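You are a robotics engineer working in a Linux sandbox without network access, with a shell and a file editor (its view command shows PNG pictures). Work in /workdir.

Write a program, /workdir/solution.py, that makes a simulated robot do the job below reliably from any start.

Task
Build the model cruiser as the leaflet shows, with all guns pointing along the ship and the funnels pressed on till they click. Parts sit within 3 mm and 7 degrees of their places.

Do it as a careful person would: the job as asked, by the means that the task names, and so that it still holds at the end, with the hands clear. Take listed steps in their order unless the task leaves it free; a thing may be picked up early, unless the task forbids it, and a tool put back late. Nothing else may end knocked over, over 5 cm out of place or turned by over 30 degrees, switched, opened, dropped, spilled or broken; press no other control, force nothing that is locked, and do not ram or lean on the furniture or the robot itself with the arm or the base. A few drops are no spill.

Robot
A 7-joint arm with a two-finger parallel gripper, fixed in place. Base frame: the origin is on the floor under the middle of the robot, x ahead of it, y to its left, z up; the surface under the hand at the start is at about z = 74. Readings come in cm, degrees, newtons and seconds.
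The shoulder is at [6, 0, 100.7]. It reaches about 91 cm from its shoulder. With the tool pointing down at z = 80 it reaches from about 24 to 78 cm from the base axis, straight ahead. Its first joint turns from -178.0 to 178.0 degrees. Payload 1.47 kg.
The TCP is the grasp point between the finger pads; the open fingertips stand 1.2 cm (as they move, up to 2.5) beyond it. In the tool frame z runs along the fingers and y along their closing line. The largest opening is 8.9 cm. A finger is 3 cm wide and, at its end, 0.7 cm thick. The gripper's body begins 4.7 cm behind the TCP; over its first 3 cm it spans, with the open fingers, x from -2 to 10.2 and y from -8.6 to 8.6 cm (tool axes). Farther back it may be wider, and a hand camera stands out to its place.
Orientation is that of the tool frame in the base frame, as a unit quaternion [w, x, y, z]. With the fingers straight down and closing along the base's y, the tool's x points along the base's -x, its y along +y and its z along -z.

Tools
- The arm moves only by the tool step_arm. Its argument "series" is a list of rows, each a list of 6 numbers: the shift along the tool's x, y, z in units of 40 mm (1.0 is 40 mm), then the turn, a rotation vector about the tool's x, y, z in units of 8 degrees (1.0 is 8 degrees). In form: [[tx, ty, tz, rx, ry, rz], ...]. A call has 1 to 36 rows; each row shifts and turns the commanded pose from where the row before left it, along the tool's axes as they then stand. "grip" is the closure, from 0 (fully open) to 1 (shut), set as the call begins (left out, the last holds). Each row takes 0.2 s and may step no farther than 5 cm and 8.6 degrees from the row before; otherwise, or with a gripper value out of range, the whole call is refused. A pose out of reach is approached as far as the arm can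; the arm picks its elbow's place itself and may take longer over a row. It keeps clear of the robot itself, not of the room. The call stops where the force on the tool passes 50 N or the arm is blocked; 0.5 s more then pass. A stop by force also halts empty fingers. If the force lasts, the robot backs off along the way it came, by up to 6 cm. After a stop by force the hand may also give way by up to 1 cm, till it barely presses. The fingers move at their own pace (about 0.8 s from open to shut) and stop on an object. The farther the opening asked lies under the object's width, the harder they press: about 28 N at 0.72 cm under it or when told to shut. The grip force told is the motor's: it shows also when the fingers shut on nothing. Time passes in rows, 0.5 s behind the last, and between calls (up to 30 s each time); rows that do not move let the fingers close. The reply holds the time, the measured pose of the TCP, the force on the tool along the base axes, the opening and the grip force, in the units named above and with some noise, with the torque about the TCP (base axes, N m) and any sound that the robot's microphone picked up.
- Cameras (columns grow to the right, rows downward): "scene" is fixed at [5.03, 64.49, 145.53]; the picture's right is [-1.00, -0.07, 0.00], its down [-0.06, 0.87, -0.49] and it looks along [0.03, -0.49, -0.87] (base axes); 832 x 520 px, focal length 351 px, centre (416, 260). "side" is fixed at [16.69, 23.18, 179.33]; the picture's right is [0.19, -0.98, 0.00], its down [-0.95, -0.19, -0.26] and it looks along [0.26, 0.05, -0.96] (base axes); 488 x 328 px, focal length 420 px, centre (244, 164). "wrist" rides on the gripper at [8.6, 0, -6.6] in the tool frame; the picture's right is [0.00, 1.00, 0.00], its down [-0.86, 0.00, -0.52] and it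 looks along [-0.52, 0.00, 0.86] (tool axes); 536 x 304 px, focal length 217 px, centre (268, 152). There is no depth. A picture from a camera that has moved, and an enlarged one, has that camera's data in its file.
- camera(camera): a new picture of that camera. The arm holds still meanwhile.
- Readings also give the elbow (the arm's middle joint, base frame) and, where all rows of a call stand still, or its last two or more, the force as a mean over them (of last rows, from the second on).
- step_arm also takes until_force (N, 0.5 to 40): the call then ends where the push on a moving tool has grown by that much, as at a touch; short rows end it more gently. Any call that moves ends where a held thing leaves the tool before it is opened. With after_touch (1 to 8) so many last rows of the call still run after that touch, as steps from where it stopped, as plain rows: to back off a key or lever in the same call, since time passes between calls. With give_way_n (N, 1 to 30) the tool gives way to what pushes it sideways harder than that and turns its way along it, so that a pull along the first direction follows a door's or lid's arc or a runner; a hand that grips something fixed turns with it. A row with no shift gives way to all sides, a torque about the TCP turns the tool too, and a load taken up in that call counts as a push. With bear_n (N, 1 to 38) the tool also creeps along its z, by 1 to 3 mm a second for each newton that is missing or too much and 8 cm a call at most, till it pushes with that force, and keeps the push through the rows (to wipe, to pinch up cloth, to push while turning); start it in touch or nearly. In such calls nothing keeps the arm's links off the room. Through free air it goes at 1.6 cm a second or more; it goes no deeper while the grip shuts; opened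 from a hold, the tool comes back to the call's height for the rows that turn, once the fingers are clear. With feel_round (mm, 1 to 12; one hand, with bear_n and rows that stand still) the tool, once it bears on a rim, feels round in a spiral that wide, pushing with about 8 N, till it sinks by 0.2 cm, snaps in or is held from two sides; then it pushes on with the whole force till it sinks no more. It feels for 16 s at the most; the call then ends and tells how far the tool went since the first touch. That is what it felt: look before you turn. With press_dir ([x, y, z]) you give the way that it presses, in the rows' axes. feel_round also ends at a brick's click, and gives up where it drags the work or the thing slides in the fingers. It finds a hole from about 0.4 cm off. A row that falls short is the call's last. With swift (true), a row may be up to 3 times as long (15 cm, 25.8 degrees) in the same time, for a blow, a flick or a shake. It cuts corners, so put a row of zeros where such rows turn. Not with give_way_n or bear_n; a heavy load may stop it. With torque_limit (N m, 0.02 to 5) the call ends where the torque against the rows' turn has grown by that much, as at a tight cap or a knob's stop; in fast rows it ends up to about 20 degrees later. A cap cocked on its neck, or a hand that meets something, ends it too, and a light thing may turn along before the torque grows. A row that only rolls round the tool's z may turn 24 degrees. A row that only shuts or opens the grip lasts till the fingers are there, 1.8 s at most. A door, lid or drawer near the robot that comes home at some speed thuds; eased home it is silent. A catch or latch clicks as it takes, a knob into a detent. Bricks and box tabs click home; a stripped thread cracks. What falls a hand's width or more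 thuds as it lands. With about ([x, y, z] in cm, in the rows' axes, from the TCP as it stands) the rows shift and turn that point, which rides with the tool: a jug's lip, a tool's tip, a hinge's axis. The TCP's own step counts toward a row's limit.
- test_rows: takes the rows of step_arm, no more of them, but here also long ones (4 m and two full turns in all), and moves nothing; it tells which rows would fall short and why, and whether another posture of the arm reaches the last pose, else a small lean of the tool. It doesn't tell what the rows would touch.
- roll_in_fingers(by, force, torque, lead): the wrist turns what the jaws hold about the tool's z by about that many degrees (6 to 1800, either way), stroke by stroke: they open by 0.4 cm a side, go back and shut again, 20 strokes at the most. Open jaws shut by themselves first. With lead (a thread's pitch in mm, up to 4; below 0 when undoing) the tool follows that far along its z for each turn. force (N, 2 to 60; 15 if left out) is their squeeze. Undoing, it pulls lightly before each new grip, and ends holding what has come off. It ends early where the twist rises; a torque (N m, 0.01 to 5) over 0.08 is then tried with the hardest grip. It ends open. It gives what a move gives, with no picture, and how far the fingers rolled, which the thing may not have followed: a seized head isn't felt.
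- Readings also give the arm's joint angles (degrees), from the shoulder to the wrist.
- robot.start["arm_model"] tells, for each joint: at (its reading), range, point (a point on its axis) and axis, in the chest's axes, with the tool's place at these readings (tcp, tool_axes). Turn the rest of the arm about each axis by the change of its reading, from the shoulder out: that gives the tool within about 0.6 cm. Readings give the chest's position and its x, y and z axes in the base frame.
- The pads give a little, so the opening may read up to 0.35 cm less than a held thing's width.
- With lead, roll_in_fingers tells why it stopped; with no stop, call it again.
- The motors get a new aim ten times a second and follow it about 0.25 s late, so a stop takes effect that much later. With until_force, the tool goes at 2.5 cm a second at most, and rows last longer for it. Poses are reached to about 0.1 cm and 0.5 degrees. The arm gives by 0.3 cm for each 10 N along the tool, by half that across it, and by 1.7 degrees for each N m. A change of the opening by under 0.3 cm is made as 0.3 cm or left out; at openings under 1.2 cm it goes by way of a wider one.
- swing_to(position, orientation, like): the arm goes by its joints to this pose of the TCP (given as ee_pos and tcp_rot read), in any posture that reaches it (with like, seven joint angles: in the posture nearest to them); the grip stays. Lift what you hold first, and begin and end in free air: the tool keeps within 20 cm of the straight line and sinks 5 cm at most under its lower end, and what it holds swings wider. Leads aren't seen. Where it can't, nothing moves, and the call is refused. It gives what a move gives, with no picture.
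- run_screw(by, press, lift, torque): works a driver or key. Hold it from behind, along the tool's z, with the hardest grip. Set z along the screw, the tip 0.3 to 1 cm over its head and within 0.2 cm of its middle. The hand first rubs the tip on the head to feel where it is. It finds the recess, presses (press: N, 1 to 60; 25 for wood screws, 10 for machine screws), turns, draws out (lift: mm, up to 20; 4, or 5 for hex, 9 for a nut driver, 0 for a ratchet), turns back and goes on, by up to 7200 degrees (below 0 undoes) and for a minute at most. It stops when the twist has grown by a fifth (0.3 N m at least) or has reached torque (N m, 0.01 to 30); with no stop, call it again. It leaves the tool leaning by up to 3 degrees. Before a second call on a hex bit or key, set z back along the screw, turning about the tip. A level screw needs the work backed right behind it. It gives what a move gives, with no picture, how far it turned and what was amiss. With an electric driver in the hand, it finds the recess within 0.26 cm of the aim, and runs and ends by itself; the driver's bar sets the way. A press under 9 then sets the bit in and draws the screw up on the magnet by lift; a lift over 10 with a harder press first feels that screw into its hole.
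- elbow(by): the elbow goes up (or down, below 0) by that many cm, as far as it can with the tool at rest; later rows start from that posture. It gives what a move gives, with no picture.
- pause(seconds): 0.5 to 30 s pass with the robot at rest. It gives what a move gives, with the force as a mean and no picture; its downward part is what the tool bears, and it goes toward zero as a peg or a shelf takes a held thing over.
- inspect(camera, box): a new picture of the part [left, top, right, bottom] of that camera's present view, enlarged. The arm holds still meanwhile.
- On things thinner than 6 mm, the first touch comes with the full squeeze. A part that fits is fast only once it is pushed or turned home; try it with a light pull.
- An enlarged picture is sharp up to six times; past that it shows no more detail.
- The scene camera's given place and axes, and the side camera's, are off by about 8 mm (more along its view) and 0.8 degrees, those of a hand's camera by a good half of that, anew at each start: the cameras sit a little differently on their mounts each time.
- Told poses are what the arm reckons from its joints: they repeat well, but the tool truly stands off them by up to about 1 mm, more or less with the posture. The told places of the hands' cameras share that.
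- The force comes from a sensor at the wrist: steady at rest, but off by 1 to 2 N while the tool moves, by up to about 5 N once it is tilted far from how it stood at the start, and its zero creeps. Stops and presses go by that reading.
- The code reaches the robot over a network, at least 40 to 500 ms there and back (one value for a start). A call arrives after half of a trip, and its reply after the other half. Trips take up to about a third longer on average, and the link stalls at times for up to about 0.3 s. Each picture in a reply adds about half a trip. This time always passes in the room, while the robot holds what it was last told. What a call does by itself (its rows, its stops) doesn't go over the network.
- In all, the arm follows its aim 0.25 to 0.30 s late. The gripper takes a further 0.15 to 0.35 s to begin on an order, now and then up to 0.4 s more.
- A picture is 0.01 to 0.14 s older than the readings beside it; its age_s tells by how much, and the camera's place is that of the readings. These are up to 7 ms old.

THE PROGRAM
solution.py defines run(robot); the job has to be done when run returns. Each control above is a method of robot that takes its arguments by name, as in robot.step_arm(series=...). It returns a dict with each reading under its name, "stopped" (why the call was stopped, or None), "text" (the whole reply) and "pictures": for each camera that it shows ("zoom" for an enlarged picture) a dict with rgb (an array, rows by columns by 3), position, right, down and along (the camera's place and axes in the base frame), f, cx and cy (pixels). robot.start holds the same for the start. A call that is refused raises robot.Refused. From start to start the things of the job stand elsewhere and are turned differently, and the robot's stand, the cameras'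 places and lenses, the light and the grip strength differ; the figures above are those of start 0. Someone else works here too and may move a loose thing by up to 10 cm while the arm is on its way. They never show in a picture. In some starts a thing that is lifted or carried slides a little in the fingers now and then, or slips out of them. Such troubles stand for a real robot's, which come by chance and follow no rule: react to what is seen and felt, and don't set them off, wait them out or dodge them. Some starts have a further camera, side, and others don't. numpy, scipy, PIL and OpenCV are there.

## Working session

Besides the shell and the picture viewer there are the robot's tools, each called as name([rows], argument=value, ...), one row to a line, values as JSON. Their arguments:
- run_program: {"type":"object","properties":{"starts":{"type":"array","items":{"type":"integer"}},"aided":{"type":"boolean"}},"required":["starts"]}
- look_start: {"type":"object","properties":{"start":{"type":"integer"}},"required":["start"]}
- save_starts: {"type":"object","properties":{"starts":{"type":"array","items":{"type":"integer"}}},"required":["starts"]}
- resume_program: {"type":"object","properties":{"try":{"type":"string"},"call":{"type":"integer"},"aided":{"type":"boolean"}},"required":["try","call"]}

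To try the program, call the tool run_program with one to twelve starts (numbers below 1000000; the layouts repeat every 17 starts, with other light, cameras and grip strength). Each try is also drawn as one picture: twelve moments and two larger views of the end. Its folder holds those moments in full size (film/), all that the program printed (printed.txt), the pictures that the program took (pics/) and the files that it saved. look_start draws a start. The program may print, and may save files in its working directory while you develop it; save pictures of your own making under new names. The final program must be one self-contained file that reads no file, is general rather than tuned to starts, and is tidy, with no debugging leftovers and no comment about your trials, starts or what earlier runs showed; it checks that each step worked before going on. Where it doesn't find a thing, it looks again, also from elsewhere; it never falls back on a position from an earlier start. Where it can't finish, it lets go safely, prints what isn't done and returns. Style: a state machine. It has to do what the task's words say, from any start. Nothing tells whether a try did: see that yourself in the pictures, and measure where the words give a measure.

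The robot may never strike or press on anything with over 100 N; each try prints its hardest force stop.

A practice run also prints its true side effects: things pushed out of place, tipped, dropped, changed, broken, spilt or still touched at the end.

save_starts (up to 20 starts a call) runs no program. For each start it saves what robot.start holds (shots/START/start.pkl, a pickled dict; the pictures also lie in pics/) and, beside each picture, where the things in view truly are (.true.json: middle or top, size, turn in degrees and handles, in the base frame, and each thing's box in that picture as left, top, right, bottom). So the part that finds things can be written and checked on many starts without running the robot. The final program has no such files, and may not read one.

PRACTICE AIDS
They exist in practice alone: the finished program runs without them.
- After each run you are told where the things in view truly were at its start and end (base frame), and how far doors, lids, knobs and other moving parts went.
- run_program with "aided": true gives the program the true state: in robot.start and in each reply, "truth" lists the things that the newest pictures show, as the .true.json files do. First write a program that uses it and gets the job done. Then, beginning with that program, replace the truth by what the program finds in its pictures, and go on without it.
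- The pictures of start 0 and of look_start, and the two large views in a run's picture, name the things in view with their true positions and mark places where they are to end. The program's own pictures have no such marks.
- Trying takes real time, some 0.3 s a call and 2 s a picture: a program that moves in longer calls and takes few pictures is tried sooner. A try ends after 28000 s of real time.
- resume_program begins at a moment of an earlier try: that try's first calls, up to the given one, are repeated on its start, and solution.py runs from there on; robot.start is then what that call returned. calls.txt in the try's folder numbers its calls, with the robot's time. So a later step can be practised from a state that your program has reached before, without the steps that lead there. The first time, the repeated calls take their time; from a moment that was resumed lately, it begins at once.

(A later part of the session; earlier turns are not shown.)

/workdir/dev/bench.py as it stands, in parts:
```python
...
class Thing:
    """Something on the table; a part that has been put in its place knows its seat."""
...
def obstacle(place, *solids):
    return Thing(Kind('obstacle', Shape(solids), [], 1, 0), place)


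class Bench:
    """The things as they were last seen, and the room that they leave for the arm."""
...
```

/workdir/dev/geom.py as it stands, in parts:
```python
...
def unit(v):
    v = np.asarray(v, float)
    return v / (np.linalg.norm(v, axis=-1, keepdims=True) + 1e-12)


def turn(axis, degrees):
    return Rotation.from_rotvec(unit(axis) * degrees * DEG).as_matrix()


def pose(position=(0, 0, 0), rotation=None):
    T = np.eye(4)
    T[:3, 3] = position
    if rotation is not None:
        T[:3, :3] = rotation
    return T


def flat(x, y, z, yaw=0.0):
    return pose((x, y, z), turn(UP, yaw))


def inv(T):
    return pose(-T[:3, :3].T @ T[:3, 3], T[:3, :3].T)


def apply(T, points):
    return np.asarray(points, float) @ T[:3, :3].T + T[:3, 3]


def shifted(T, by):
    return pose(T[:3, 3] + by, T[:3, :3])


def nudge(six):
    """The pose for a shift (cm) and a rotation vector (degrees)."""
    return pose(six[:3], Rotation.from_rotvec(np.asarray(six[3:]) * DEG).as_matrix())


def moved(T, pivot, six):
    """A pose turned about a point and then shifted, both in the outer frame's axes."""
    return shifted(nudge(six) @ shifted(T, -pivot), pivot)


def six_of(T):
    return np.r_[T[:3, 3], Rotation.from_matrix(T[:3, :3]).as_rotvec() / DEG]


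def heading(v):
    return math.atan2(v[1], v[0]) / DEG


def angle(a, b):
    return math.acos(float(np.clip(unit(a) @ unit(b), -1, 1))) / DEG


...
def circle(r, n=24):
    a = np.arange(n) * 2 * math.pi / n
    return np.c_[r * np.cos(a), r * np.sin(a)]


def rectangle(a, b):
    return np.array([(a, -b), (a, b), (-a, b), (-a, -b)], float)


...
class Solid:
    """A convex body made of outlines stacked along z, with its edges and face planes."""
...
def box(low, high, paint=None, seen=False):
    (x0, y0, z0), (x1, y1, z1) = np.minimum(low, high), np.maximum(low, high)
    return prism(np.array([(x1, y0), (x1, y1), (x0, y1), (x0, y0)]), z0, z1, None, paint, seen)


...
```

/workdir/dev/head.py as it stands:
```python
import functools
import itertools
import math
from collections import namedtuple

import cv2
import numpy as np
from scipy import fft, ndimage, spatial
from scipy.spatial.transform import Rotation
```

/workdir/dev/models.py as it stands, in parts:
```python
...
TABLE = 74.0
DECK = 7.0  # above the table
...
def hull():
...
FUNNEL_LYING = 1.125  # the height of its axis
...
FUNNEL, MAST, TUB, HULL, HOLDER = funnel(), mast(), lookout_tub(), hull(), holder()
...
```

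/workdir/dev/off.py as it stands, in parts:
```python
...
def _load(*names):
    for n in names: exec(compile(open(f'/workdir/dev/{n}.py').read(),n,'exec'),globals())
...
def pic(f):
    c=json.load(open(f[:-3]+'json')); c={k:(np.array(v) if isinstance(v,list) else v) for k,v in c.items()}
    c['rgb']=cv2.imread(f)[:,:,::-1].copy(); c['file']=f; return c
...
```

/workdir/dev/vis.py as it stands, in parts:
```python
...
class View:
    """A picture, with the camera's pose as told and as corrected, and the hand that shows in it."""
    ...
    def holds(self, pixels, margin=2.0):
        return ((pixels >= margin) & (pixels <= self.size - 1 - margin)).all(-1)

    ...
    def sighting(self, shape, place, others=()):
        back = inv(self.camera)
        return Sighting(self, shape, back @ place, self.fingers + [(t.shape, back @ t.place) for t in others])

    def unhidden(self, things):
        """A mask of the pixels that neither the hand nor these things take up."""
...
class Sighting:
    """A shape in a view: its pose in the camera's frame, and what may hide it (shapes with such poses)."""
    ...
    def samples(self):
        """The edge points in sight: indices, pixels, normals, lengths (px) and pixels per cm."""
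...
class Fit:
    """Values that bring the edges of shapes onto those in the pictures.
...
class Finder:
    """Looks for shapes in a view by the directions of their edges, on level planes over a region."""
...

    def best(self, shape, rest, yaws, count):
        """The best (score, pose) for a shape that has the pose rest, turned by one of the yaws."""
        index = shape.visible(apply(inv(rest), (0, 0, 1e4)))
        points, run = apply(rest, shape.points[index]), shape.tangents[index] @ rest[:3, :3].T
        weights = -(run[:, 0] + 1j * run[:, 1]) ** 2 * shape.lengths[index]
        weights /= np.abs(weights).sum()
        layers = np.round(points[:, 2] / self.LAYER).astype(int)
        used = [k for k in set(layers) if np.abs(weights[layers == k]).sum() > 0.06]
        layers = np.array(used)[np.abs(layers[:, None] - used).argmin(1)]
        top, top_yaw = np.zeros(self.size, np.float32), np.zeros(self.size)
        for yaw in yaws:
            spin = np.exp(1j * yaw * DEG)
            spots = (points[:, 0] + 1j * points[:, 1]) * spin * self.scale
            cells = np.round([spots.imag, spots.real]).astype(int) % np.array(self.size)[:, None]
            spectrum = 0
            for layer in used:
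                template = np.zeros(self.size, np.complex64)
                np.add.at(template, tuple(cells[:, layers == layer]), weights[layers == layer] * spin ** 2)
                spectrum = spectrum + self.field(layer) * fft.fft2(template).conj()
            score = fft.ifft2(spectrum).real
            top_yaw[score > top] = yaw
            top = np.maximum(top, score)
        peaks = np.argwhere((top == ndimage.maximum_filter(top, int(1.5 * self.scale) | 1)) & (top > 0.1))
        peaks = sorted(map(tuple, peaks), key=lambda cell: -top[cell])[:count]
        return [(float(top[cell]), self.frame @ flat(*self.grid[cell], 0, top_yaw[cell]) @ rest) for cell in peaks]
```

run_program(starts=[17,18,19,20,21,22,23,24,25])

```text
start 17: the program ran to its end; ended at 48 s after 23 calls; force stops 0; side effects: none; picture: runs/013_start17/film.png
truly, at the start (base frame, cm): cruiser hull middle [47.2, 46.6, 78.3], turned -45.0 degrees; small turret middle [23.2, 65.5, 74.7], turned -143.0 degrees; small turret middle [32.9, 24.4, 74.7], turned -87.0 degrees; small turret middle [73.5, 36.1, 74.7], turned -130.0 degrees; small turret middle [50.6, 5.7, 74.7], turned -49.0 degrees; twin turret middle [29.1, 52.1, 74.8], turned 128.0 degrees; lifeboat middle [15.1, 45.4, 74.7], turned 131.0 degrees; twin turret middle [63.3, 18.4, 74.8], turned 140.0 degrees; lifeboat middle [57.6, 6.8, 74.7], turned 34.0 degrees; deckhouse middle [37.4, 35.0, 75.4], turned -31.0 degrees; bridge middle [19.7, 61.0, 75.0], turned -136.0 degrees; wheelhouse middle [24.3, 35.0, 74.9], turned 135.0 degrees; mast middle [50.8, 20.2, 80.5], turned -44.0 degrees; lookout tub middle [66.3, 12.1, 74.6], turned 41.0 degrees; mast middle [54.2, 23.7, 80.5], turned -44.0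 degrees; lookout tub middle [40.7, 64.9, 74.6], turned -130.0 degrees
truly, at the end (base frame, cm): cruiser hull middle [47.2, 46.6, 78.3], turned -45.0 degrees; small turret middle [23.2, 65.5, 74.7], turned -143.0 degrees; small turret middle [32.9, 24.4, 74.7], turned -87.0 degrees; small turret middle [73.5, 36.1, 74.7], turned -130.0 degrees; small turret middle [50.6, 5.7, 74.7], turned -49.0 degrees; twin turret middle [29.1, 52.1, 74.8], turned 128.0 degrees; lifeboat middle [15.1, 45.4, 74.7], turned 131.0 degrees; twin turret middle [63.3, 18.4, 74.8], turned 140.0 degrees; lifeboat middle [57.6, 6.8, 74.7], turned 34.0 degrees; deckhouse middle [37.4, 35.0, 75.4], turned -31.0 degrees; bridge middle [19.7, 61.0, 75.0], turned -136.0 degrees; wheelhouse middle [24.3, 35.0, 74.9], turned 135.0 degrees; mast middle [50.8, 20.2, 80.5], turned -44.0 degrees; lookout tub middle [66.3, 12.1, 74.6], turned 41.0 degrees; mast middle [54.2, 23.7, 80.5], turned -44.0 degrees; lookout tub middle [40.7, 64.9, 74.6], turned -130.0 degrees

start 18: the program ran to its end; ended at 51 s after 24 calls; force stops 0; side effects: none; picture: runs/013_start18/film.png
truly, at the start (base frame, cm): cruiser hull middle [46.4, 63.5, 78.3], turned -48.0 degrees; small turret middle [25.5, 50.3, 74.7], turned 36.0 degrees; small turret middle [15.9, 52.3, 74.7], turned -85.0 degrees; small turret middle [70.4, 42.5, 74.7], turned 159.0 degrees; small turret middle [67.0, 29.5, 74.7], turned -130.0 degrees; twin turret middle [16.0, 68.4, 74.8], turned -43.0 degrees; lifeboat middle [30.0, 45.5, 74.7], turned -84.0 degrees; twin turret middle [53.3, 37.3, 74.8], turned 102.0 degrees; lifeboat middle [39.2, 41.4, 74.7], turned 128.0 degrees; deckhouse middle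 [42.1, 51.8, 75.4], turned -36.0 degrees; bridge middle [10.9, 64.6, 75.0], turned -79.0 degrees; wheelhouse middle [21.9, 53.8, 74.9], turned 21.0 degrees; mast middle [59.9, 31.2, 80.5], turned -45.0 degrees; lookout tub middle [18.3, 59.4, 74.6], turned 61.0 degrees; mast middle [63.3, 34.6, 80.5], turned -45.0 degrees; lookout tub middle [22.2, 63.3, 74.6], turned -99.0 degrees
truly, at the end (base frame, cm): cruiser hull middle [46.4, 63.5, 78.3], turned -48.0 degrees; small turret middle [25.5, 50.3, 74.7], turned 36.0 degrees; small turret middle [15.9, 52.3, 74.7], turned -85.0 degrees; small turret middle [70.4, 42.5, 74.7], turned 159.0 degrees; small turret middle [67.0, 29.5, 74.7], turned -130.0 degrees; twin turret middle [16.0, 68.4, 74.8], turned -43.0 degrees; lifeboat middle [30.0, 45.5, 74.7], turned -84.0 degrees; twin turret middle [53.3, 37.3, 74.8], turned 102.0 degrees; lifeboat middle [39.2, 41.4, 74.7], turned 128.0 degrees; deckhouse middle [42.1, 51.8, 75.4], turned -36.0 degrees; bridge middle [10.9, 64.6, 75.0], turned -79.0 degrees; wheelhouse middle [21.9, 53.8, 74.9], turned 21.0 degrees; mast middle [59.9, 31.2, 80.5], turned -45.0 degrees; lookout tub middle [18.3, 59.4, 74.6], turned 61.0 degrees; mast middle [63.3, 34.6, 80.5], turned -45.0 degrees; lookout tub middle [22.2, 63.3, 74.6], turned -99.0 degrees

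start 19: the program ran to its end; ended at 53 s after 25 calls; force stops 0; side effects: none; picture: runs/013_start19/film.png
truly, at the start (base frame, cm): cruiser hull middle [55.2, 47.4, 78.3], turned -44.0 degrees; small turret middle [24.6, 49.7, 74.7], turned 83.0 degrees; small turret middle [43.7, 73.6, 74.7], turned 17.0 degrees; small turret middle [41.0, 38.5, 74.7], turned -50.0 degrees; small turret middle [60.6, 6.4, 74.7], turned 147.0 degrees; twin turret middle [31.7, 45.1, 74.8], turned -130.0 degrees; lifeboat middle [44.7, 32.5, 74.7], turned -109.0 degrees; twin turret middle [80.1, 22.8, 74.8], turned -65.0 degrees; lifeboat middle [61.4, 25.3, 74.7], turned -101.0 degrees; deckhouse middle [49.6, 38.7, 75.4], turned -39.0 degrees; bridge middle [27.7, 63.6, 75.0], turned -3.0 degrees; wheelhouse middle [41.3, 24.1, 74.9], turned -6.0 degrees; mast middle [65.2, 16.5, 80.5], turned -50.0 degrees; lookout tub middle [57.7, 13.1, 74.6], turned 116.0 degrees; mast middle [68.9, 19.6, 80.5], turned -50.0 degrees; lookout tub middle [30.9, 51.7, 74.6], turned 40.0 degrees
truly, at the end (base frame, cm): cruiser hull middle [55.2, 47.4, 78.3], turned -44.0 degrees; small turret middle [24.6, 49.7, 74.7], turned 83.0 degrees; small turret middle [43.7, 73.6, 74.7], turned 17.0 degrees; small turret middle [41.0, 38.5, 74.7], turned -50.0 degrees; small turret middle [60.6, 6.4, 74.7], turned 147.0 degrees; twin turret middle [31.7, 45.1, 74.8], turned -130.0 degrees; lifeboat middle [44.7, 32.5, 74.7], turned -109.0 degrees; twin turret middle [80.1, 22.8, 74.8], turned -65.0 degrees; lifeboat middle [61.4, 25.3, 74.7], turned -101.0 degrees; deckhouse middle [49.6, 38.7, 75.4], turned -39.0 degrees; bridge middle [27.7, 63.6, 75.0],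 turned -3.0 degrees; wheelhouse middle [41.3, 24.1, 74.9], turned -6.0 degrees; mast middle [65.2, 16.5, 80.5], turned -50.0 degrees; lookout tub middle [57.7, 13.1, 74.6], turned 116.0 degrees; mast middle [68.9, 19.6, 80.5], turned -50.0 degrees; lookout tub middle [30.9, 51.7, 74.6], turned 40.0 degrees

start 20: the program ran to its end; ended at 50 s after 24 calls; force stops 0; side effects: none; picture: runs/013_start20/film.png
truly, at the start (base frame, cm): cruiser hull middle [51.3, 48.8, 78.3], turned -45.0 degrees; small turret middle [27.2, 52.1, 74.7], turned -173.0 degrees; small turret middle [23.7, 46.1, 74.7], turned -38.0 degrees; small turret middle [47.2, 22.2, 74.7], turned 26.0 degrees; small turret middle [81.4, 26.3, 74.7], turned 164.0 degrees; twin turret middle [21.2, 60.0, 74.8], turned 128.0 degrees; lifeboat middle [37.6, 25.6, 74.7], turned -6.0 degrees; twin turret middle [70.7, 16.6, 74.8], turned 115.0 degrees; lifeboat middle [25.9, 38.3, 74.7], turned -23.0 degrees; deckhouse middle [42.8, 43.3, 75.4], turned -42.0 degrees; bridge middle [14.7, 52.2, 75.0], turned 129.0 degrees; wheelhouse middle [31.6, 40.2, 74.9], turned 91.0 degrees; mast middle [61.4, 19.4, 80.5], turned -41.0 degrees; lookout tub middle [36.6, 37.9, 74.6], turned -109.0 degrees; mast middle [64.5, 23.0, 80.5], turned -41.0 degrees; lookout tub middle [30.3, 48.0, 74.6], turned -124.0 degrees
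truly, at the end (base frame, cm): cruiser hull middle [51.3, 48.8, 78.3], turned -45.0 degrees; small turret middle [27.2, 52.1, 74.7], turned -173.0 degrees; small turret middle [23.7, 46.1, 74.7], turned -38.0 degrees; small turret middle [47.2, 22.2, 74.7], turned 26.0 degrees; small turret middle [81.4, 26.3, 74.7], turned 164.0 degrees; twin turret middle [21.2, 60.0, 74.8], turned 128.0 degrees; lifeboat middle [37.6, 25.6, 74.7], turned -6.0 degrees; twin turret middle [70.7, 16.6, 74.8], turned 115.0 degrees; lifeboat middle [25.9, 38.3, 74.7], turned -23.0 degrees; deckhouse middle [42.8, 43.3, 75.4], turned -42.0 degrees; bridge middle [14.7, 52.2, 75.0], turned 129.0 degrees; wheelhouse middle [31.6, 40.2, 74.9], turned 91.0 degrees; mast middle [61.4, 19.4, 80.5], turned -41.0 degrees; lookout tub middle [36.6, 37.9, 74.6], turned -109.0 degrees; mast middle [64.5, 23.0, 80.5], turned -41.0 degrees; lookout tub middle [30.3, 48.0, 74.6], turned -124.0 degrees

start 21: the program ran to its end; ended at 57 s after 24 calls; force stops 0; side effects: none; picture: runs/013_start21/film.png
truly, at the start (base frame, cm): cruiser hull middle [47.1, 52.6, 78.3], turned -45.0 degrees; small turret middle [8.1, 54.7, 74.7], turned 34.0 degrees; small turret middle [17.2, 48.7, 74.7], turned 104.0 degrees; small turret middle [61.7, 16.6, 74.7], turned -5.0 degrees; small turret middle [54.3, 7.8, 74.7], turned 37.0 degrees; twin turret middle [25.6, 59.1, 74.8], turned 138.0 degrees; lifeboat middle [21.7, 43.5, 74.7], turned -122.0 degrees; twin turret middle [33.9, 29.6, 74.8], turned 29.0 degrees; lifeboat middle [26.4, 31.0, 74.7], turned -136.0 degrees; deckhouse middle [39.5, 40.9, 75.4], turned -57.0 degrees; bridge middle [14.5, 57.6, 75.0],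 turned -142.0 degrees; wheelhouse middle [9.7, 45.4, 74.9], turned -137.0 degrees; mast middle [44.1, 22.0, 80.5], turned -67.0 degrees; lookout tub middle [48.6, 15.2, 74.6], turned 168.0 degrees; mast middle [48.5, 23.9, 80.5], turned -67.0 degrees; lookout tub middle [15.0, 44.0, 74.6], turned 131.0 degrees
truly, at the end (base frame, cm): cruiser hull middle [47.1, 52.6, 78.3], turned -45.0 degrees; small turret middle [8.1, 54.7, 74.7], turned 34.0 degrees; small turret middle [17.2, 48.7, 74.7], turned 104.0 degrees; small turret middle [61.7, 16.6, 74.7], turned -5.0 degrees; small turret middle [54.3, 7.8, 74.7], turned 37.0 degrees; twin turret middle [25.6, 59.1, 74.8], turned 138.0 degrees; lifeboat middle [21.7, 43.5, 74.7], turned -122.0 degrees; twin turret middle [33.9, 29.6, 74.8], turned 29.0 degrees; lifeboat middle [26.4, 31.0, 74.7], turned -136.0 degrees; deckhouse middle [39.5, 40.9, 75.4], turned -57.0 degrees; bridge middle [14.5, 57.6, 75.0], turned -142.0 degrees; wheelhouse middle [9.7, 45.4, 74.9], turned -137.0 degrees; mast middle [44.1, 22.0, 80.5], turned -67.0 degrees; lookout tub middle [48.6, 15.2, 74.6], turned 168.0 degrees; mast middle [48.5, 23.9, 80.5], turned -67.0 degrees; lookout tub middle [15.0, 44.0, 74.6], turned 131.0 degrees

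start 22: the program ran to its end; ended at 52 s after 23 calls; force stops 0; side effects: none; picture: runs/013_start22/film.png
truly, at the start (base frame, cm): cruiser hull middle [51.3, 48.8, 78.3], turned -45.0 degrees; small turret middle [32.6, 46.1, 74.7], turned -48.0 degrees; small turret middle [26.7, 67.9, 74.7], turned 46.0 degrees; small turret middle [45.5, 23.2, 74.7], turned 51.0 degrees; small turret middle [37.2, 27.9, 74.7], turned 11.0 degrees; twin turret middle [35.4, 78.5, 74.8], turned -140.0 degrees; lifeboat middle [19.4, 43.5, 74.7], turned 28.0 degrees; twin turret middle [30.0, 36.6, 74.8], turned 59.0 degrees; lifeboat middle [53.2, 9.9, 74.7], turned 168.0 degrees; deckhouse middle [43.8, 35.9, 75.4], turned -43.0 degrees; bridge middle [25.6, 56.1, 75.0], turned -71.0 degrees; wheelhouse middle [32.1, 54.5, 74.9], turned -21.0 degrees; mast middle [72.5, 25.3, 80.5], turned -29.0 degrees; lookout tub middle [49.3, 17.8, 74.6], turned 157.0 degrees; mast middle [74.8, 29.5, 80.5], turned -29.0 degrees; lookout tub middle [16.2, 47.9, 74.6], turned 82.0 degrees
truly, at the end (base frame, cm): cruiser hull middle [51.3, 48.8, 78.3], turned -45.0 degrees; small turret middle [32.6, 46.1, 74.7], turned -48.0 degrees; small turret middle [26.7, 67.9, 74.7], turned 46.0 degrees; small turret middle [45.5, 23.2, 74.7], turned 51.0 degrees; small turret middle [37.2, 27.9, 74.7], turned 11.0 degrees; twin turret middle [35.4, 78.5, 74.8], turned -140.0 degrees; lifeboat middle [19.4, 43.5, 74.7], turned 28.0 degrees; twin turret middle [30.0, 36.6, 74.8], turned 59.0 degrees; lifeboat middle [53.2, 9.9, 74.7], turned 168.0 degrees; deckhouse middle [43.8, 35.9, 75.4], turned -43.0 degrees; bridge middle [25.6, 56.1, 75.0], turned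 -71.0 degrees; wheelhouse middle [32.1, 54.5, 74.9], turned -21.0 degrees; mast middle [72.5, 25.3, 80.5], turned -29.0 degrees; lookout tub middle [49.3, 17.8, 74.6], turned 157.0 degrees; mast middle [74.8, 29.5, 80.5], turned -29.0 degrees; lookout tub middle [16.2, 47.9, 74.6], turned 82.0 degrees

start 23: the program ran to its end; ended at 62 s after 25 calls; force stops 0; side effects: none; picture: runs/013_start23/film.png
truly, at the start (base frame, cm): cruiser hull middle [51.9, 52.7, 78.3], turned -47.0 degrees; small turret middle [25.2, 67.4, 74.7], turned -3.0 degrees; small turret middle [11.2, 57.9, 74.7], turned -48.0 degrees; small turret middle [60.3, 25.9, 74.7], turned 81.0 degrees; small turret middle [40.5, 26.3, 74.7], turned -93.0 degrees; twin turret middle [26.0, 53.5, 74.8], turned -134.0 degrees; lifeboat middle [18.9, 63.0, 74.7], turned 177.0 degrees; twin turret middle [49.2, 19.1, 74.8], turned -15.0 degrees; lifeboat middle [44.2, 30.8, 74.7], turned 108.0 degrees; deckhouse middle [43.7, 45.1, 75.4], turned -52.0 degrees; bridge middle [14.0, 49.4, 75.0], turned 162.0 degrees; wheelhouse middle [29.9, 33.8, 74.9], turned 37.0 degrees; mast middle [52.1, 28.4, 80.5], turned -46.0 degrees; lookout tub middle [34.5, 39.1, 74.6], turned -69.0 degrees; mast middle [55.5, 31.7, 80.5], turned -46.0 degrees; lookout tub middle [28.4, 63.0, 74.6], turned 73.0 degrees
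truly, at the end (base frame, cm): cruiser hull middle [51.9, 52.7, 78.3], turned -47.0 degrees; small turret middle [25.2, 67.4, 74.7], turned -3.0 degrees; small turret middle [11.2, 57.9, 74.7], turned -48.0 degrees; small turret middle [60.3, 25.9, 74.7], turned 81.0 degrees; small turret middle [40.5, 26.3, 74.7], turned -93.0 degrees; twin turret middle [26.0, 53.5, 74.8], turned -134.0 degrees; lifeboat middle [18.9, 63.0, 74.7], turned 177.0 degrees; twin turret middle [49.2, 19.1, 74.8], turned -15.0 degrees; lifeboat middle [44.2, 30.8, 74.7], turned 108.0 degrees; deckhouse middle [43.7, 45.1, 75.4], turned -52.0 degrees; bridge middle [14.0, 49.4, 75.0], turned 162.0 degrees; wheelhouse middle [29.9, 33.8, 74.9], turned 37.0 degrees; mast middle [52.1, 28.4, 80.5], turned -46.0 degrees; lookout tub middle [34.5, 39.1, 74.6], turned -69.0 degrees; mast middle [55.5, 31.7, 80.5], turned -46.0 degrees; lookout tub middle [28.4, 63.0, 74.6], turned 73.0 degrees

start 24: the program ran to its end; ended at 51 s after 24 calls; force stops 0; side effects: none; picture: runs/013_start24/film.png
truly, at the start (base frame, cm): cruiser hull middle [51.3, 48.8, 78.3], turned -45.0 degrees; small turret middle [40.3, 33.2, 74.7], turned 68.0 degrees; small turret middle [31.6, 54.2, 74.7], turned 35.0 degrees; small turret middle [36.0, 29.2, 74.7], turned -70.0 degrees; small turret middle [54.3, 27.0, 74.7], turned 13.0 degrees; twin turret middle [23.7, 40.6, 74.8], turned 73.0 degrees; lifeboat middle [34.9, 41.2, 74.7], turned -38.0 degrees; twin turret middle [55.9, 12.4, 74.8], turned -134.0 degrees; lifeboat middle [27.5, 31.5, 74.7], turned 79.0 degrees; deckhouse middle [45.9, 39.5, 75.4], turned -40.0 degrees; bridge middle [12.1, 50.2, 75.0], turned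 -135.0 degrees; wheelhouse middle [43.3, 27.2, 74.9], turned -75.0 degrees; mast middle [65.6, 17.2, 80.5], turned -16.0 degrees; lookout tub middle [61.3, 26.4, 74.6], turned -136.0 degrees; mast middle [66.9, 21.8, 80.5], turned -16.0 degrees; lookout tub middle [25.5, 54.3, 74.6], turned 43.0 degrees
truly, at the end (base frame, cm): cruiser hull middle [51.3, 48.8, 78.3], turned -45.0 degrees; small turret middle [40.3, 33.2, 74.7], turned 68.0 degrees; small turret middle [31.6, 54.2, 74.7], turned 35.0 degrees; small turret middle [36.0, 29.2, 74.7], turned -70.0 degrees; small turret middle [54.3, 27.0, 74.7], turned 13.0 degrees; twin turret middle [23.7, 40.6, 74.8], turned 73.0 degrees; lifeboat middle [34.9, 41.2, 74.7], turned -38.0 degrees; twin turret middle [55.9, 12.4, 74.8], turned -134.0 degrees; lifeboat middle [27.5, 31.5, 74.7], turned 79.0 degrees; deckhouse middle [45.9, 39.5, 75.4], turned -40.0 degrees; bridge middle [12.1, 50.2, 75.0], turned -135.0 degrees; wheelhouse middle [43.3, 27.2, 74.9], turned -75.0 degrees; lookout tub middle [61.3, 26.4, 74.6], turned -136.0 degrees; mast middle [66.9, 21.8, 80.5], turned -16.0 degrees; lookout tub middle [25.5, 54.3, 74.6], turned 43.0 degrees; funnel middle [53.2, 61.7, 75.2], turned -71.0 degrees

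start 25: the program ran to its end; ended at 55 s after 24 calls; force stops 0; side effects: none; picture: runs/013_start25/film.png
truly, at the start (base frame, cm): cruiser hull middle [55.8, 3.3, 78.3], turned -90.0 degrees; small turret middle [57.4, 32.6, 74.7], turned -79.0 degrees; small turret middle [28.3, 0.8, 74.7], turned -10.0 degrees; small turret middle [36.2, -11.4, 74.7], turned -175.0 degrees; small turret middle [65.9, -14.8, 74.7], turned 155.0 degrees; twin turret middle [66.1, 4.0, 74.8], turned -102.0 degrees; lifeboat middle [30.8, 31.1, 74.7], turned 51.0 degrees; twin turret middle [36.4, -4.8, 74.8], turned -24.0 degrees; lifeboat middle [38.4, -17.7, 74.7], turned -55.0 degrees; deckhouse middle [45.9, -2.8, 75.4], turned -93.0 degrees; bridge middle [41.3, 26.5, 75.0], turned 42.0 degrees; wheelhouse middle [29.4, 8.0, 74.9], turned -138.0 degrees; mast middle [37.5, -27.1, 80.5], turned -65.0 degrees; lookout tub middle [46.1, 16.1, 74.6], turned 105.0 degrees; mast middle [41.8, -25.0, 80.5], turned -65.0 degrees; lookout tub middle [33.8, 23.4, 74.6], turned -125.0 degrees
truly, at the end (base frame, cm): cruiser hull middle [55.8, 3.3, 78.3], turned -90.0 degrees; small turret middle [57.4, 32.6, 74.7], turned -79.0 degrees; small turret middle [28.3, 0.8, 74.7], turned -10.0 degrees; small turret middle [36.2, -11.4, 74.7], turned -175.0 degrees; small turret middle [65.9, -14.8, 74.7], turned 155.0 degrees; twin turret middle [66.1, 4.0, 74.8], turned -102.0 degrees; lifeboat middle [30.8, 31.1, 74.7], turned 51.0 degrees; twin turret middle [36.4, -4.8, 74.8], turned -24.0 degrees; lifeboat middle [38.4, -17.7, 74.7], turned -55.0 degrees; deckhouse middle [45.9, -2.8, 75.4], turned -93.0 degrees; bridge middle [41.3, 26.5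, 75.0], turned 42.0 degrees; wheelhouse middle [29.4, 8.0, 74.9], turned -138.0 degrees; mast middle [37.5, -27.1, 80.5], turned -65.0 degrees; lookout tub middle [46.1, 16.1, 74.6], turned 105.0 degrees; mast middle [41.8, -25.0, 80.5], turned -65.0 degrees; lookout tub middle [33.8, 23.4, 74.6], turned -125.0 degrees
```

```bash
cd /workdir; grep -l "out of reach" runs/013*/log.txt; cut -c1-150 runs/013_start18/log.txt
```

```text
   0.4    . [ 10.71  34.13 109.39] w 8.88 0.1 F [0. 0. 0.] j [ 82. -26.   0. 121.   0.  85. -98.]  
   1.7    . [ 44.03  59.32 110.87] w 8.88 0.1 F [ 0.7  0.1 -0.1] j [61. 35. -7. 51.  5. 74. -2.]  
   1.7 want [ 43.99  59.36 110.81] [[57. 35.  0. 51. -0. 73.  0.]] [0.35] [62.9]
   2.2 0.726 0.915 [ 46.43  63.38  81.     0.     0.   -47.97]
   2.2    . [ 25.91  72.09 104.47] w 8.88 0.0 F [ 0.9 -0.1 -0.2] j [ 90.  41. -19.  57.  -6.  59.  39.]  
   2.2 want [ 25.93  72.07 104.64] [[ 79.  40.   0.  57. -21.  61.  45.]] [0.07] [62.13]
   2.3    . [ 15.54  61.9  105.82] w 8.88 0.0 F [ 0.6  0.  -0.3] j [ 98.  17. -15.  87.  -8.  60.  38.]  
   2.3 want [ 15.61  61.85 105.81] [[ 85.  16.   0.  87. -13.  61.  40.]] [0.] [55.01]
   2.3    . [ 30.15  45.61 105.76] w 8.88 0.0 F [ 0.5  0.  -0.2] j [ 86.  -8. -20. 116. -12.  52.  25.]  
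   2.3 want [ 30.17  45.67 105.81] [[ 64.  -7.   0. 116.  -8.  52.  22.]] [0.] [44.7]
   2.3    . [ 44.45  29.68 105.77] w 8.88 0.0 F [ 0.6  0.  -0.3] j [ 77. -17. -36. 123. -14.  52.  11.]  
   2.3 want [ 44.52  29.75 105.81] [[ 38. -14.   0. 123.  -0.  51.   0.]] [0.] [41.9]
   2.4    . [ 59.46  43.14 105.8 ] w 8.88 0.1 F [ 0.7 -0.2  0. ] j [ 65.  32. -38.  71.  23.  64. -11.]  
   2.4 want [ 59.43  43.08 105.81] [[39. 27.  0. 72. -0. 61.  0.]] [0.] [58.95]
   2.4    . [ 44.69  59.25 105.97] w 8.88 0.0 F [ 0.7  0.  -0.4] j [ 80.  38. -37.  62.  19.  67.   8.]  
   2.4 want [ 44.79  59.31 105.81] [[59. 34.  0. 61. -7. 66. 19.]] [0.] [61.32]
   2.4    . [ 44.67  59.24 105.92] w 8.88 0.0 F [ 0.6  0.2 -0.4] j [58. 34.  1. 62. -7. 65. 19.]  
   2.5    . [31.03 70.36 94.83] w 8.88 0.1 F [ 1.   0.  -0.1] j [ 81.  47.  -8.  60. -22.  57.  64.]  
   2.5 want [31.   70.39 94.78] [[ 77.  47.   0.  60. -29.  59.  67.]] [0.] [61.6]
   2.5    . [56.53 49.36 95.78] w 8.88 0.1 F [ 0.2 -0.1 -0.1] j [ 43.  49.  -7.  49.  20.  78. 108.]  
   2.5 want [56.54 49.31 95.86] [[ 40.  48.   0.  50.  14.  77. 110.]] [0.48] [63.13]
   2.5    . [51.25 54.22 95.83] w 8.88 0.0 F [ 0.2  0.  -0.5] j [ 46.  49.  16.  49. -24.  78. -80.]  
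   2.5    . [50.68 54.64 95.86] w 8.88 0.1 F [0.1 0.1 0.1] j [  46.   50.   19.   49.  -29.   79. -105.]  
   2.5 want [50.61 54.73 95.86] [[  55.   48.    0.   50.  -14.   77. -110.]] [0.48] [63.13]
   2.6    . [40.35 66.33 94.71] w 8.88 0.0 F [ 0.2 -0.3 -0.3] j [ 40.  49.  29.  61.   2.  55. -56.]  
   2.6 want [40.38 66.31 94.78] [[ 56.  47.   0.  60.  29.  59. -67.]] [0.] [61.6]
```

```bash
cd /workdir && cat > dev/survey.py <<'E'
# ---------------------------------------------------------------- finding things

WORK_AREA = np.array([(-42.0, -38.0), (46.0, 20.0)])  # about the hull, in its axes
ON_TABLE = (0.3, 0.02, 0.02, 5.0)  # how far a thing that stands on the table may be off: see Bench.fit


def on_table(hull):
    return flat(*hull.place[:2, 3], TABLE, heading(hull.place[:, 0]))


def find_hull(view):
    """(score, pose) of what looks most like the hull, anywhere before the robot."""
    finder = Finder(view, np.eye(4), (-30, -105), (120, 105), 2.0)
    return max(finder.best(HULL.shape, pose((0, 0, TABLE + DECK)), range(0, 360, 3), 1), default=(0.0, None),
               key=lambda found: found[0])


def calibrate(hull, views):
    """The hull's pose and the camera's true seat on the hand, from views of the hull from all round."""
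    def model(values):
        place, mount = hull.place @ flat(*values[:4]), nudge(values[4:])
        return [Sighting(v, hull.shape, inv(v.told @ mount) @ place, v.fingers) for v in views]

    fit = Fit(model, (1, 1, 0.05, 1, 0.4, 0.4, 0.5, 0.5, 0.5, 0.5), (1.2, 0.8, 0.5, 0.3, 0.15, 0.08))
    return fit, hull.place @ flat(*fit.values[:4]), nudge(fit.values[4:])


def table_picture(view, hull, low, high):
    """The view laid onto the table at 2 pixels a cm, white-balanced on the hull's discs; and the places."""
    places = np.stack(np.meshgrid(np.arange(low[0], high[0], 0.5), np.arange(low[1], high[1], 0.5), 0.0), -1)[:, :, 0]
    pixels = view.pixels(apply(inv(view.camera) @ on_table(hull), places))
    discs = np.concatenate([np.c_[circle(1.0) + (x, 0), np.full(24, 0.4)] for x in (-17.6, 17.6)])
    white = np.median(view.colours(view.pixels(apply(inv(view.camera) @ hull.place, discs))), axis=0)
    shown = cv2.remap(view.unhidden([hull]), pixels.astype(np.float32), None, cv2.INTER_NEAREST)
    return view.colours(pixels) / white * shown[..., None], places[..., :2]


def largest_patch(mask, places, least):
    """The convex outline of the mask's largest patch, if it has at least so many square cm."""
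    labels, count = ndimage.label(ndimage.binary_opening(ndimage.binary_closing(mask, iterations=1), iterations=1))
    sizes = np.bincount(labels.ravel(), minlength=2)[1:]
    if sizes.max() < 4 * least:
        return None
    points = places[labels == 1 + sizes.argmax()]
    return cv2.approxPolyDP(points[spatial.ConvexHull(points).vertices].astype(np.float32), 0.7, True)[:, 0]


def find_surroundings(view, hull):
    """Obstacles for the leaflet behind the hull and the other kit beside it, and the outline of the mat."""
    colours, places = table_picture(view, hull, (-50, -42), (75, 42))
    red, green, blue = np.moveaxis(colours, -1, 0)
    frame, obstacles = on_table(hull), []
    paper = (colours.min(-1) > 0.5) & (blue > 0.8 * red) & (places[..., 1] > 7) & (np.abs(places[..., 0]) < 40)
    sheet = largest_patch(paper, places, 60)
    if sheet is not None:
        runs = np.roll(sheet, -1, axis=0) - sheet
        k = runs[:, 0].argmax()
        foot = flat(*(sheet[k] + runs[k] / 2), 0, heading(runs[k]))
        half = np.linalg.norm(runs[k]) / 2 + 1.5
        layers = [(rectangle(half, 12 - front / 2) + (0, 12 + front / 2), z) for front, z in ((-0.6, 0), (13, 27))]
        obstacles.append(obstacle(frame @ foot, Solid(layers, seen=False)))
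    other_mat = largest_patch((blue > 1.15 * green) & (blue > 1.5 * red), places, 40)
    if other_mat is not None:
        runs = np.roll(other_mat, -1, axis=0) - other_mat
        k = runs[:, 1].argmin()
        edge = flat(*(other_mat[k] + runs[k] / 2), 0, heading(runs[k]) + 90)
        obstacles.append(obstacle(frame @ edge, box((4, -19, 0), (12, 19, 2.8)), box((11, -22, 0), (35, 24, 14)),
                                  box((7, 24, 0), (35, 50, 28))))
    return obstacles, largest_patch((green > 1.25 * red) & (green > 1.05 * blue), places, 300)


def usual_rest(kind):
    """How a part lies before it is touched, with its middle over the origin."""
    rest = pose((0, 0, FUNNEL_LYING), turn((0, 1, 0), 90)) if kind is FUNNEL else np.eye(4)
    return shifted(rest, -apply(rest, kind.shape.middle) * (1, 1, 0))


def turns_for(kind, rest):
    """Yaws that are close enough for no edge of the thing to slip between them."""
    upright = rest[2, 2] > 0.99
    radius = np.linalg.norm(apply(rest, kind.shape.corners)[:, :2], axis=1).max()
    span = 360 / kind.folds if upright else 360
    return np.linspace(0, span, int(math.ceil(span * radius / 28)), endpoint=False)


def finders_for(views, frame, area, scale, known):
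    """A finder for each view, over as much of the area (in that frame) as the view shows."""
    finders = []
    grid = np.stack(np.meshgrid(*np.linspace(*area, 60).T, 0.0), -1).reshape(-1, 3)
    for view in views:
        points = apply(inv(view.camera) @ frame, grid)
        shown = grid[view.holds(view.pixels(points)) & (points[:, 2] > 2), :2]
        if len(shown) > 20:
            finders.append(Finder(view, frame, shown.min(0) - 2, shown.max(0) + 2, scale, known))
    return finders


def candidates(bench, finders, kind, rests, count):
    """(score, thing) for the likeliest places of a kind of thing, each fitted to the views that show it."""
    found = [hit for finder in finders for rest in rests
             for hit in finder.best(kind.shape, rest, turns_for(kind, rest), count + 1)]
    places = []
    for _, place in sorted(found, key=lambda hit: -hit[0]):
        if len(places) < count and all(np.abs(apply(place, kind.shape.middle) - apply(p, kind.shape.middle)).max() > 0.7
                                       or angle(place[2, :3], p[2, :3]) > 20 for p in places):
            places.append(place)
    result = []
    for place in places:
        thing = Thing(kind, place)
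        views = [f.view for f in finders if f.view.holds(f.view.pixels(apply(inv(f.view.camera), thing.middle)), -40)]
        fits = []
        for half_turn in (0, 180) if kind.folds == 1 or kind is FUNNEL else (0,):
            fits.append(bench.fit(Thing(kind, moved(place, thing.middle, (0, 0, 0, 0, 0, half_turn))), views,
                                  ON_TABLE, (0.4, 0.25)))
        fit = max(fits, key=lambda f: f.match)
        thing.place = fit.place
        result.append((fit.match, thing, fit, views))
    return result


E
cat > dev/offsurvey.py <<'E'
exec(open('/workdir/dev/off.py').read())
_load('bench','survey')
import time,os
def log(*a): print(*a)
def truth(s):
    out=[]
    for f in glob.glob(f'/workdir/shots/{s%17}/pics/*.true.json'):
        for t in json.load(open(f))['things']:
            if t not in out and not any(o['centre']==t['centre'] for o in out): out.append(t)
    return out
def load(run,s):
    fs=[f for f in sorted(glob.glob(f'/workdir/runs/{run}_start{s}/pics/*.png')) if '/000_' not in f][:11]
    P=[pic(f) for f in fs]; V=[View(p,opening=8.88) for p in P]
    sc,H=find_hull(V[0]); hull=Thing(HULL,H); bench=Bench([hull])
    hull.place=bench.fit(hull,V[:1],(1,.01,.01,2),(1.2,.6,.4)).place
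    fit,hull.place,M=calibrate(hull,[V[i] for i in (1,5,6,7,8,9,10)])
    V=[View(p,M,8.88) for p in P]
    return bench,hull,V,fit
E
cat > /tmp/a.py <<'E'
exec(open('/workdir/dev/offsurvey.py').read())
ims=[]
for s in range(17,26):
    t=time.time(); bench,hull,V,fit=load('013',s)
    h=[x for x in truth(s) if x['name']=='cruiser hull'][0]
    ob,mat=find_surroundings(V[0],hull)
    print(s,round(fit.match,2),np.round(fit.matches,2),(hull.place[:3,3]-[*h['centre'][:2],81]).round(2),fit.values[4:].round(2),round(time.time()-t,1))
    im=V[0].image[:,:,::-1].astype('u1').copy()
    for o in ob:
        for p in V[0].pixels(apply(inv(V[0].camera)@o.place,o.shape.cloud)): cv2.circle(im,tuple(p.astype(int).clip(-999,999)),0,(255,0,255))
    if mat is not None: cv2.polylines(im,[V[0].pixels(apply(inv(V[0].camera)@on_table(hull),np.c_[mat,0*mat[:,0]])).astype(np.int32)],True,(0,255,255))
    ims.append(im)
sheet(ims,3)
E
python3 /tmp/a.py
```

```text
17 0.91 [0.91 0.94 0.9  0.92 0.9  0.93 0.85] [0.04 0.03 0.02] [ 0.37 -0.02  0.4   0.08  0.05 -0.1 ] 1.0
18 0.91 [0.87 0.94 0.91 0.96 0.87 0.91 0.91] [ 0.04  0.07 -0.04] [-0.18  0.05 -0.04  0.29  0.11 -0.46] 0.9
19 0.63 [0.87 0.85 0.84 0.41 0.21 0.41 0.52] [ 0.04  0.04 -0.19] [-0.16  0.89  0.4   2.86  0.58  0.32] 0.9
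20 0.92 [0.95 0.94 0.91 0.92 0.86 0.95 0.86] [ 0.09 -0.09 -0.01] [-0.07 -0.37  0.37 -0.17 -0.2  -0.02] 0.9
21 0.92 [0.95 0.94 0.9  0.87 0.95 0.94 0.89] [-0.08 -0.02 -0.02] [ 0.52  0.35  1.24  0.16 -0.6  -0.16] 0.9
22 0.8 [0.67 0.76 0.86 0.8  0.85 0.88 0.75] [ 0.1   0.24 -0.07] [ 0.27  0.5  -0.59  0.7  -0.64 -0.16] 0.8
23 0.86 [0.88 0.86 0.87 0.89 0.85 0.82 0.83] [-0.08 -0.14 -0.  ] [ 0.27 -0.24  0.14  0.12 -0.1   0.05] 0.9
24 0.89 [0.9  0.9  0.89 0.9  0.89 0.94 0.84] [ 0.12 -0.01 -0.  ] [ 0.3   0.1  -0.15 -0.24  0.03 -0.28] 0.9
25 0.91 [0.92 0.93 0.9  0.93 0.92 0.88 0.86] [ 0.12 -0.06  0.07] [-0.07 -0.01  0.68 -0.02 -0.13 -0.08] 0.8
```

View /workdir/v/m.png

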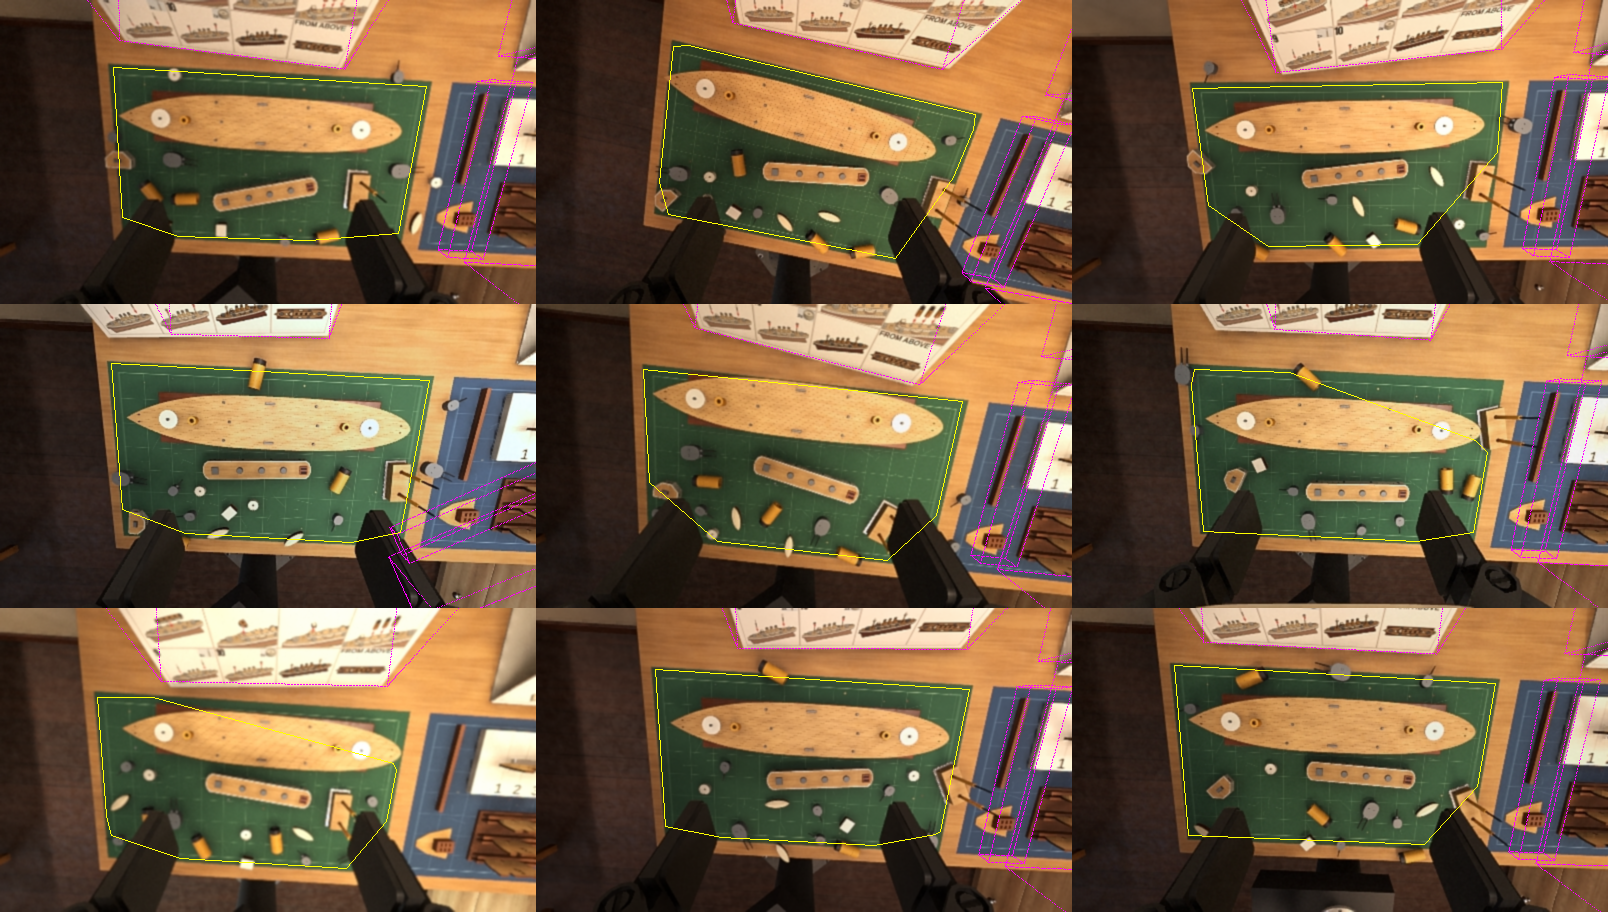

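```bash
cd /workdir && python3 - <<'E'
s=open('dev/survey.py').read()
a=s.index('def calibrate'); b=s.index('def usual_rest')
s=s[:a]+'''def calibrate(hull, views):
    """The match, the hull's pose and the camera's true seat on the hand, from views of the hull from all round."""
    def model(values):
        place, mount = hull.place @ flat(*values[:4]), nudge(values[4:])
        return [Sighting(v, hull.shape, inv(v.told @ mount) @ place, v.fingers) for v in views]

    def misfit(values):
        errors = [(s.pixels(index) - pixels).ravel() / 40 for s, (index, pixels) in zip(model(values), singly)]
        return np.concatenate(errors + [0.2 * values / spread])

    spread, singly = np.array((1, 1, 0.05, 1, 0.5, 0.5, 0.7, 0.5, 0.5, 0.5)), []
    for view in views:
        finder = Finder(view, on_table(hull), (-32, -10), (32, 10), 4.0)
        hits = finder.best(HULL.shape, pose((0, 0, DECK)), (-1.5, 0, 1.5), 1, 3.0)
        fit = Bench().fit(Thing(HULL, hits[0][1] if hits else hull.place), [view], (0.3, 0.7, 0.7, 1), (0.5, 0.3, 0.2))
        singly.append(view.sighting(hull.shape, fit.place).samples()[:2])
    start = optimize.least_squares(misfit, 0 * spread, loss='soft_l1', f_scale=0.05).x
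    fit = Fit(model, spread, (0.25, 0.15, 0.08, 0.06), start)
    return fit.match, hull.place @ flat(*fit.values[:4]), nudge(fit.values[4:])


def straight_rim(mask, places):
    """The ends of the longest straight piece among the first marked cells of a mask's columns."""
    mask = ndimage.binary_opening(mask, np.ones((2, 4)))
    columns = np.flatnonzero(mask.sum(0) > 3)
    points = places[mask.argmax(0)[columns], columns]
    best = points[:0]
    for a, b in itertools.combinations(points[::3], 2):
        if np.linalg.norm(b - a) > 6:
            close = points[np.abs((points - a) @ (unit(b - a)[::-1] * (1, -1))) < 0.5]
            best = close if len(close) > len(best) else best
    if len(best) < 20:
        return None
    middle = best.mean(0)
    along = np.linalg.svd(best - middle)[2][0]
    return middle + np.outer((best[[0, -1]] - middle) @ along, along)


def find_surroundings(view, hull):
    """Obstacles for the leaflet behind the hull and the other kit beside it, and the green mat's free places."""
    def colour_on_hull(points):
        return np.median(view.colours(view.pixels(apply(inv(view.camera) @ hull.place, points))), axis=0) + 1

    frame, obstacles = on_table(hull), []
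    places = np.stack(np.meshgrid(np.arange(-50, 70, 0.5), np.arange(-42, 40, 0.5), 0.0), -1)[:, :, 0]
    pixels = view.pixels(apply(inv(view.camera) @ frame, places))
    shown = cv2.remap(view.unhidden([hull]), pixels.astype(np.float32), None, cv2.INTER_NEAREST) > 0
    red, green, blue = np.moveaxis(view.colours(pixels) + 1, -1, 0)
    x, y, places = places[..., 0], places[..., 1], places[..., :2]
    white = colour_on_hull(np.concatenate([np.c_[circle(1.0) + (at, 0), np.full(24, 0.4)] for at in (-17.6, 17.6)]))
    wood = colour_on_hull(np.c_[circle(2.5) * (2, 1), np.zeros(24)])

    paper = (blue / red > (white[2] / white[0] + wood[2] / wood[0]) / 2) & (green > 0.55 * wood[1]) & (red > 0.8 * green)
    ends = straight_rim(shown & paper & (y > 7) & (np.abs(x) < 40), places)
    if ends is not None:
        half = np.linalg.norm(ends[1] - ends[0]) / 2 + 1.5
        layers = [(rectangle(half, 12 - front / 2) + (0, 12 + front / 2), z) for front, z in ((-0.7, 0), (13, 27))]
        obstacles.append(obstacle(frame @ flat(*ends.mean(0), 0, heading(ends[1] - ends[0])), Solid(layers, seen=False)))

    before = shown & (np.abs(x) < 22) & (np.abs(y + 15) < 8)
    blueness = blue / green / np.median((blue / green)[before])
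    other_mat = shown & (blueness > 1.45) & (red < green) & (x > 20)
    ends = straight_rim(other_mat.T, places.transpose(1, 0, 2))
    if ends is not None:
        edge = frame @ flat(*ends[1], 0, heading(ends[1] - ends[0]) - 90)
        obstacles.append(obstacle(edge, box((4, -38, 0), (12, 0, 2.8)), box((11, -42, 0), (35, 4, 14)),
                                  box((7, 4, 0), (35, 30, 28))))
    mat = ndimage.binary_closing(shown & (green > 1.1 * red) & (blueness < 1.25), iterations=6)
    return obstacles, apply(frame, np.c_[places.reshape(-1, 2), 0 * x.ravel()][
        (ndimage.binary_erosion(mat, iterations=6) & (x % 2 == 0) & (y % 2 == 0)).ravel()])


'''+s[b:]
open('dev/survey.py','w').write(s)
s=open('dev/vis.py').read()
s=s.replace("def best(self, shape, rest, yaws, count):","def best(self, shape, rest, yaws, count, within=np.inf):")
s=s.replace("""        peaks = np.argwhere(""","""        top[np.linalg.norm(self.grid, axis=2) > within] = 0
        peaks = np.argwhere(""").replace("(top > 0.1))","(top > 0.08))")
open('dev/vis.py','w').write(s)
s=open('dev/head.py').read().replace('fft, ndimage, spatial','fft, ndimage, optimize, spatial')
open('dev/head.py','w').write(s)
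E
cat > /tmp/a.py <<'E'
exec(open('/workdir/dev/offsurvey.py').read())
ims=[]
for s in range(17,26):
    t=time.time(); bench,hull,V,fit=load('013',s)
    h=[x for x in truth(s) if x['name']=='cruiser hull'][0]
    ob,mat=find_surroundings(V[0],hull)
    print(s,round(fit,2),(hull.place[:3,3]-[*h['centre'][:2],81]).round(2),six_of(inv(V[0].told)@V[0].camera).round(2),round(time.time()-t,1))
    im=V[0].image[:,:,::-1].astype('u1').copy()
    for o in ob:
        for p in V[0].pixels(apply(inv(V[0].camera)@o.place,o.shape.cloud)): cv2.circle(im,tuple(p.astype(int).clip(-999,999)),0,(255,0,255))
    for p in V[0].pixels(apply(inv(V[0].camera),mat)): cv2.circle(im,tuple(p.astype(int)),1,(0,255,255))
    ims.append(im)
sheet(ims,3)
E
python3 /tmp/a.py
```

```text
17 0.91 [0.04 0.03 0.02] [ 0.37 -0.03  0.4   0.07  0.05 -0.1 ] 0.9
18 0.91 [ 0.04  0.07 -0.04] [-0.18  0.05 -0.04  0.29  0.11 -0.46] 0.8
19 0.92 [0.01 0.   0.03] [ 0.08 -0.77 -0.12 -0.1   0.27  0.26] 0.8
20 0.92 [ 0.09 -0.09 -0.01] [-0.07 -0.37  0.37 -0.17 -0.2  -0.02] 0.8
21 0.92 [-0.08 -0.02 -0.02] [ 0.53  0.35  1.24  0.16 -0.6  -0.16] 0.8
22 0.8 [ 0.1   0.24 -0.07] [ 0.27  0.51 -0.59  0.71 -0.64 -0.16] 0.8
23 0.86 [-0.08 -0.14 -0.01] [ 0.27 -0.24  0.14  0.12 -0.1   0.05] 0.8
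24 0.89 [ 0.12 -0.01 -0.  ] [ 0.3   0.11 -0.15 -0.24  0.03 -0.28] 0.8
25 0.91 [ 0.12 -0.06  0.06] [-0.07 -0.02  0.68 -0.03 -0.13 -0.08] 0.8
```

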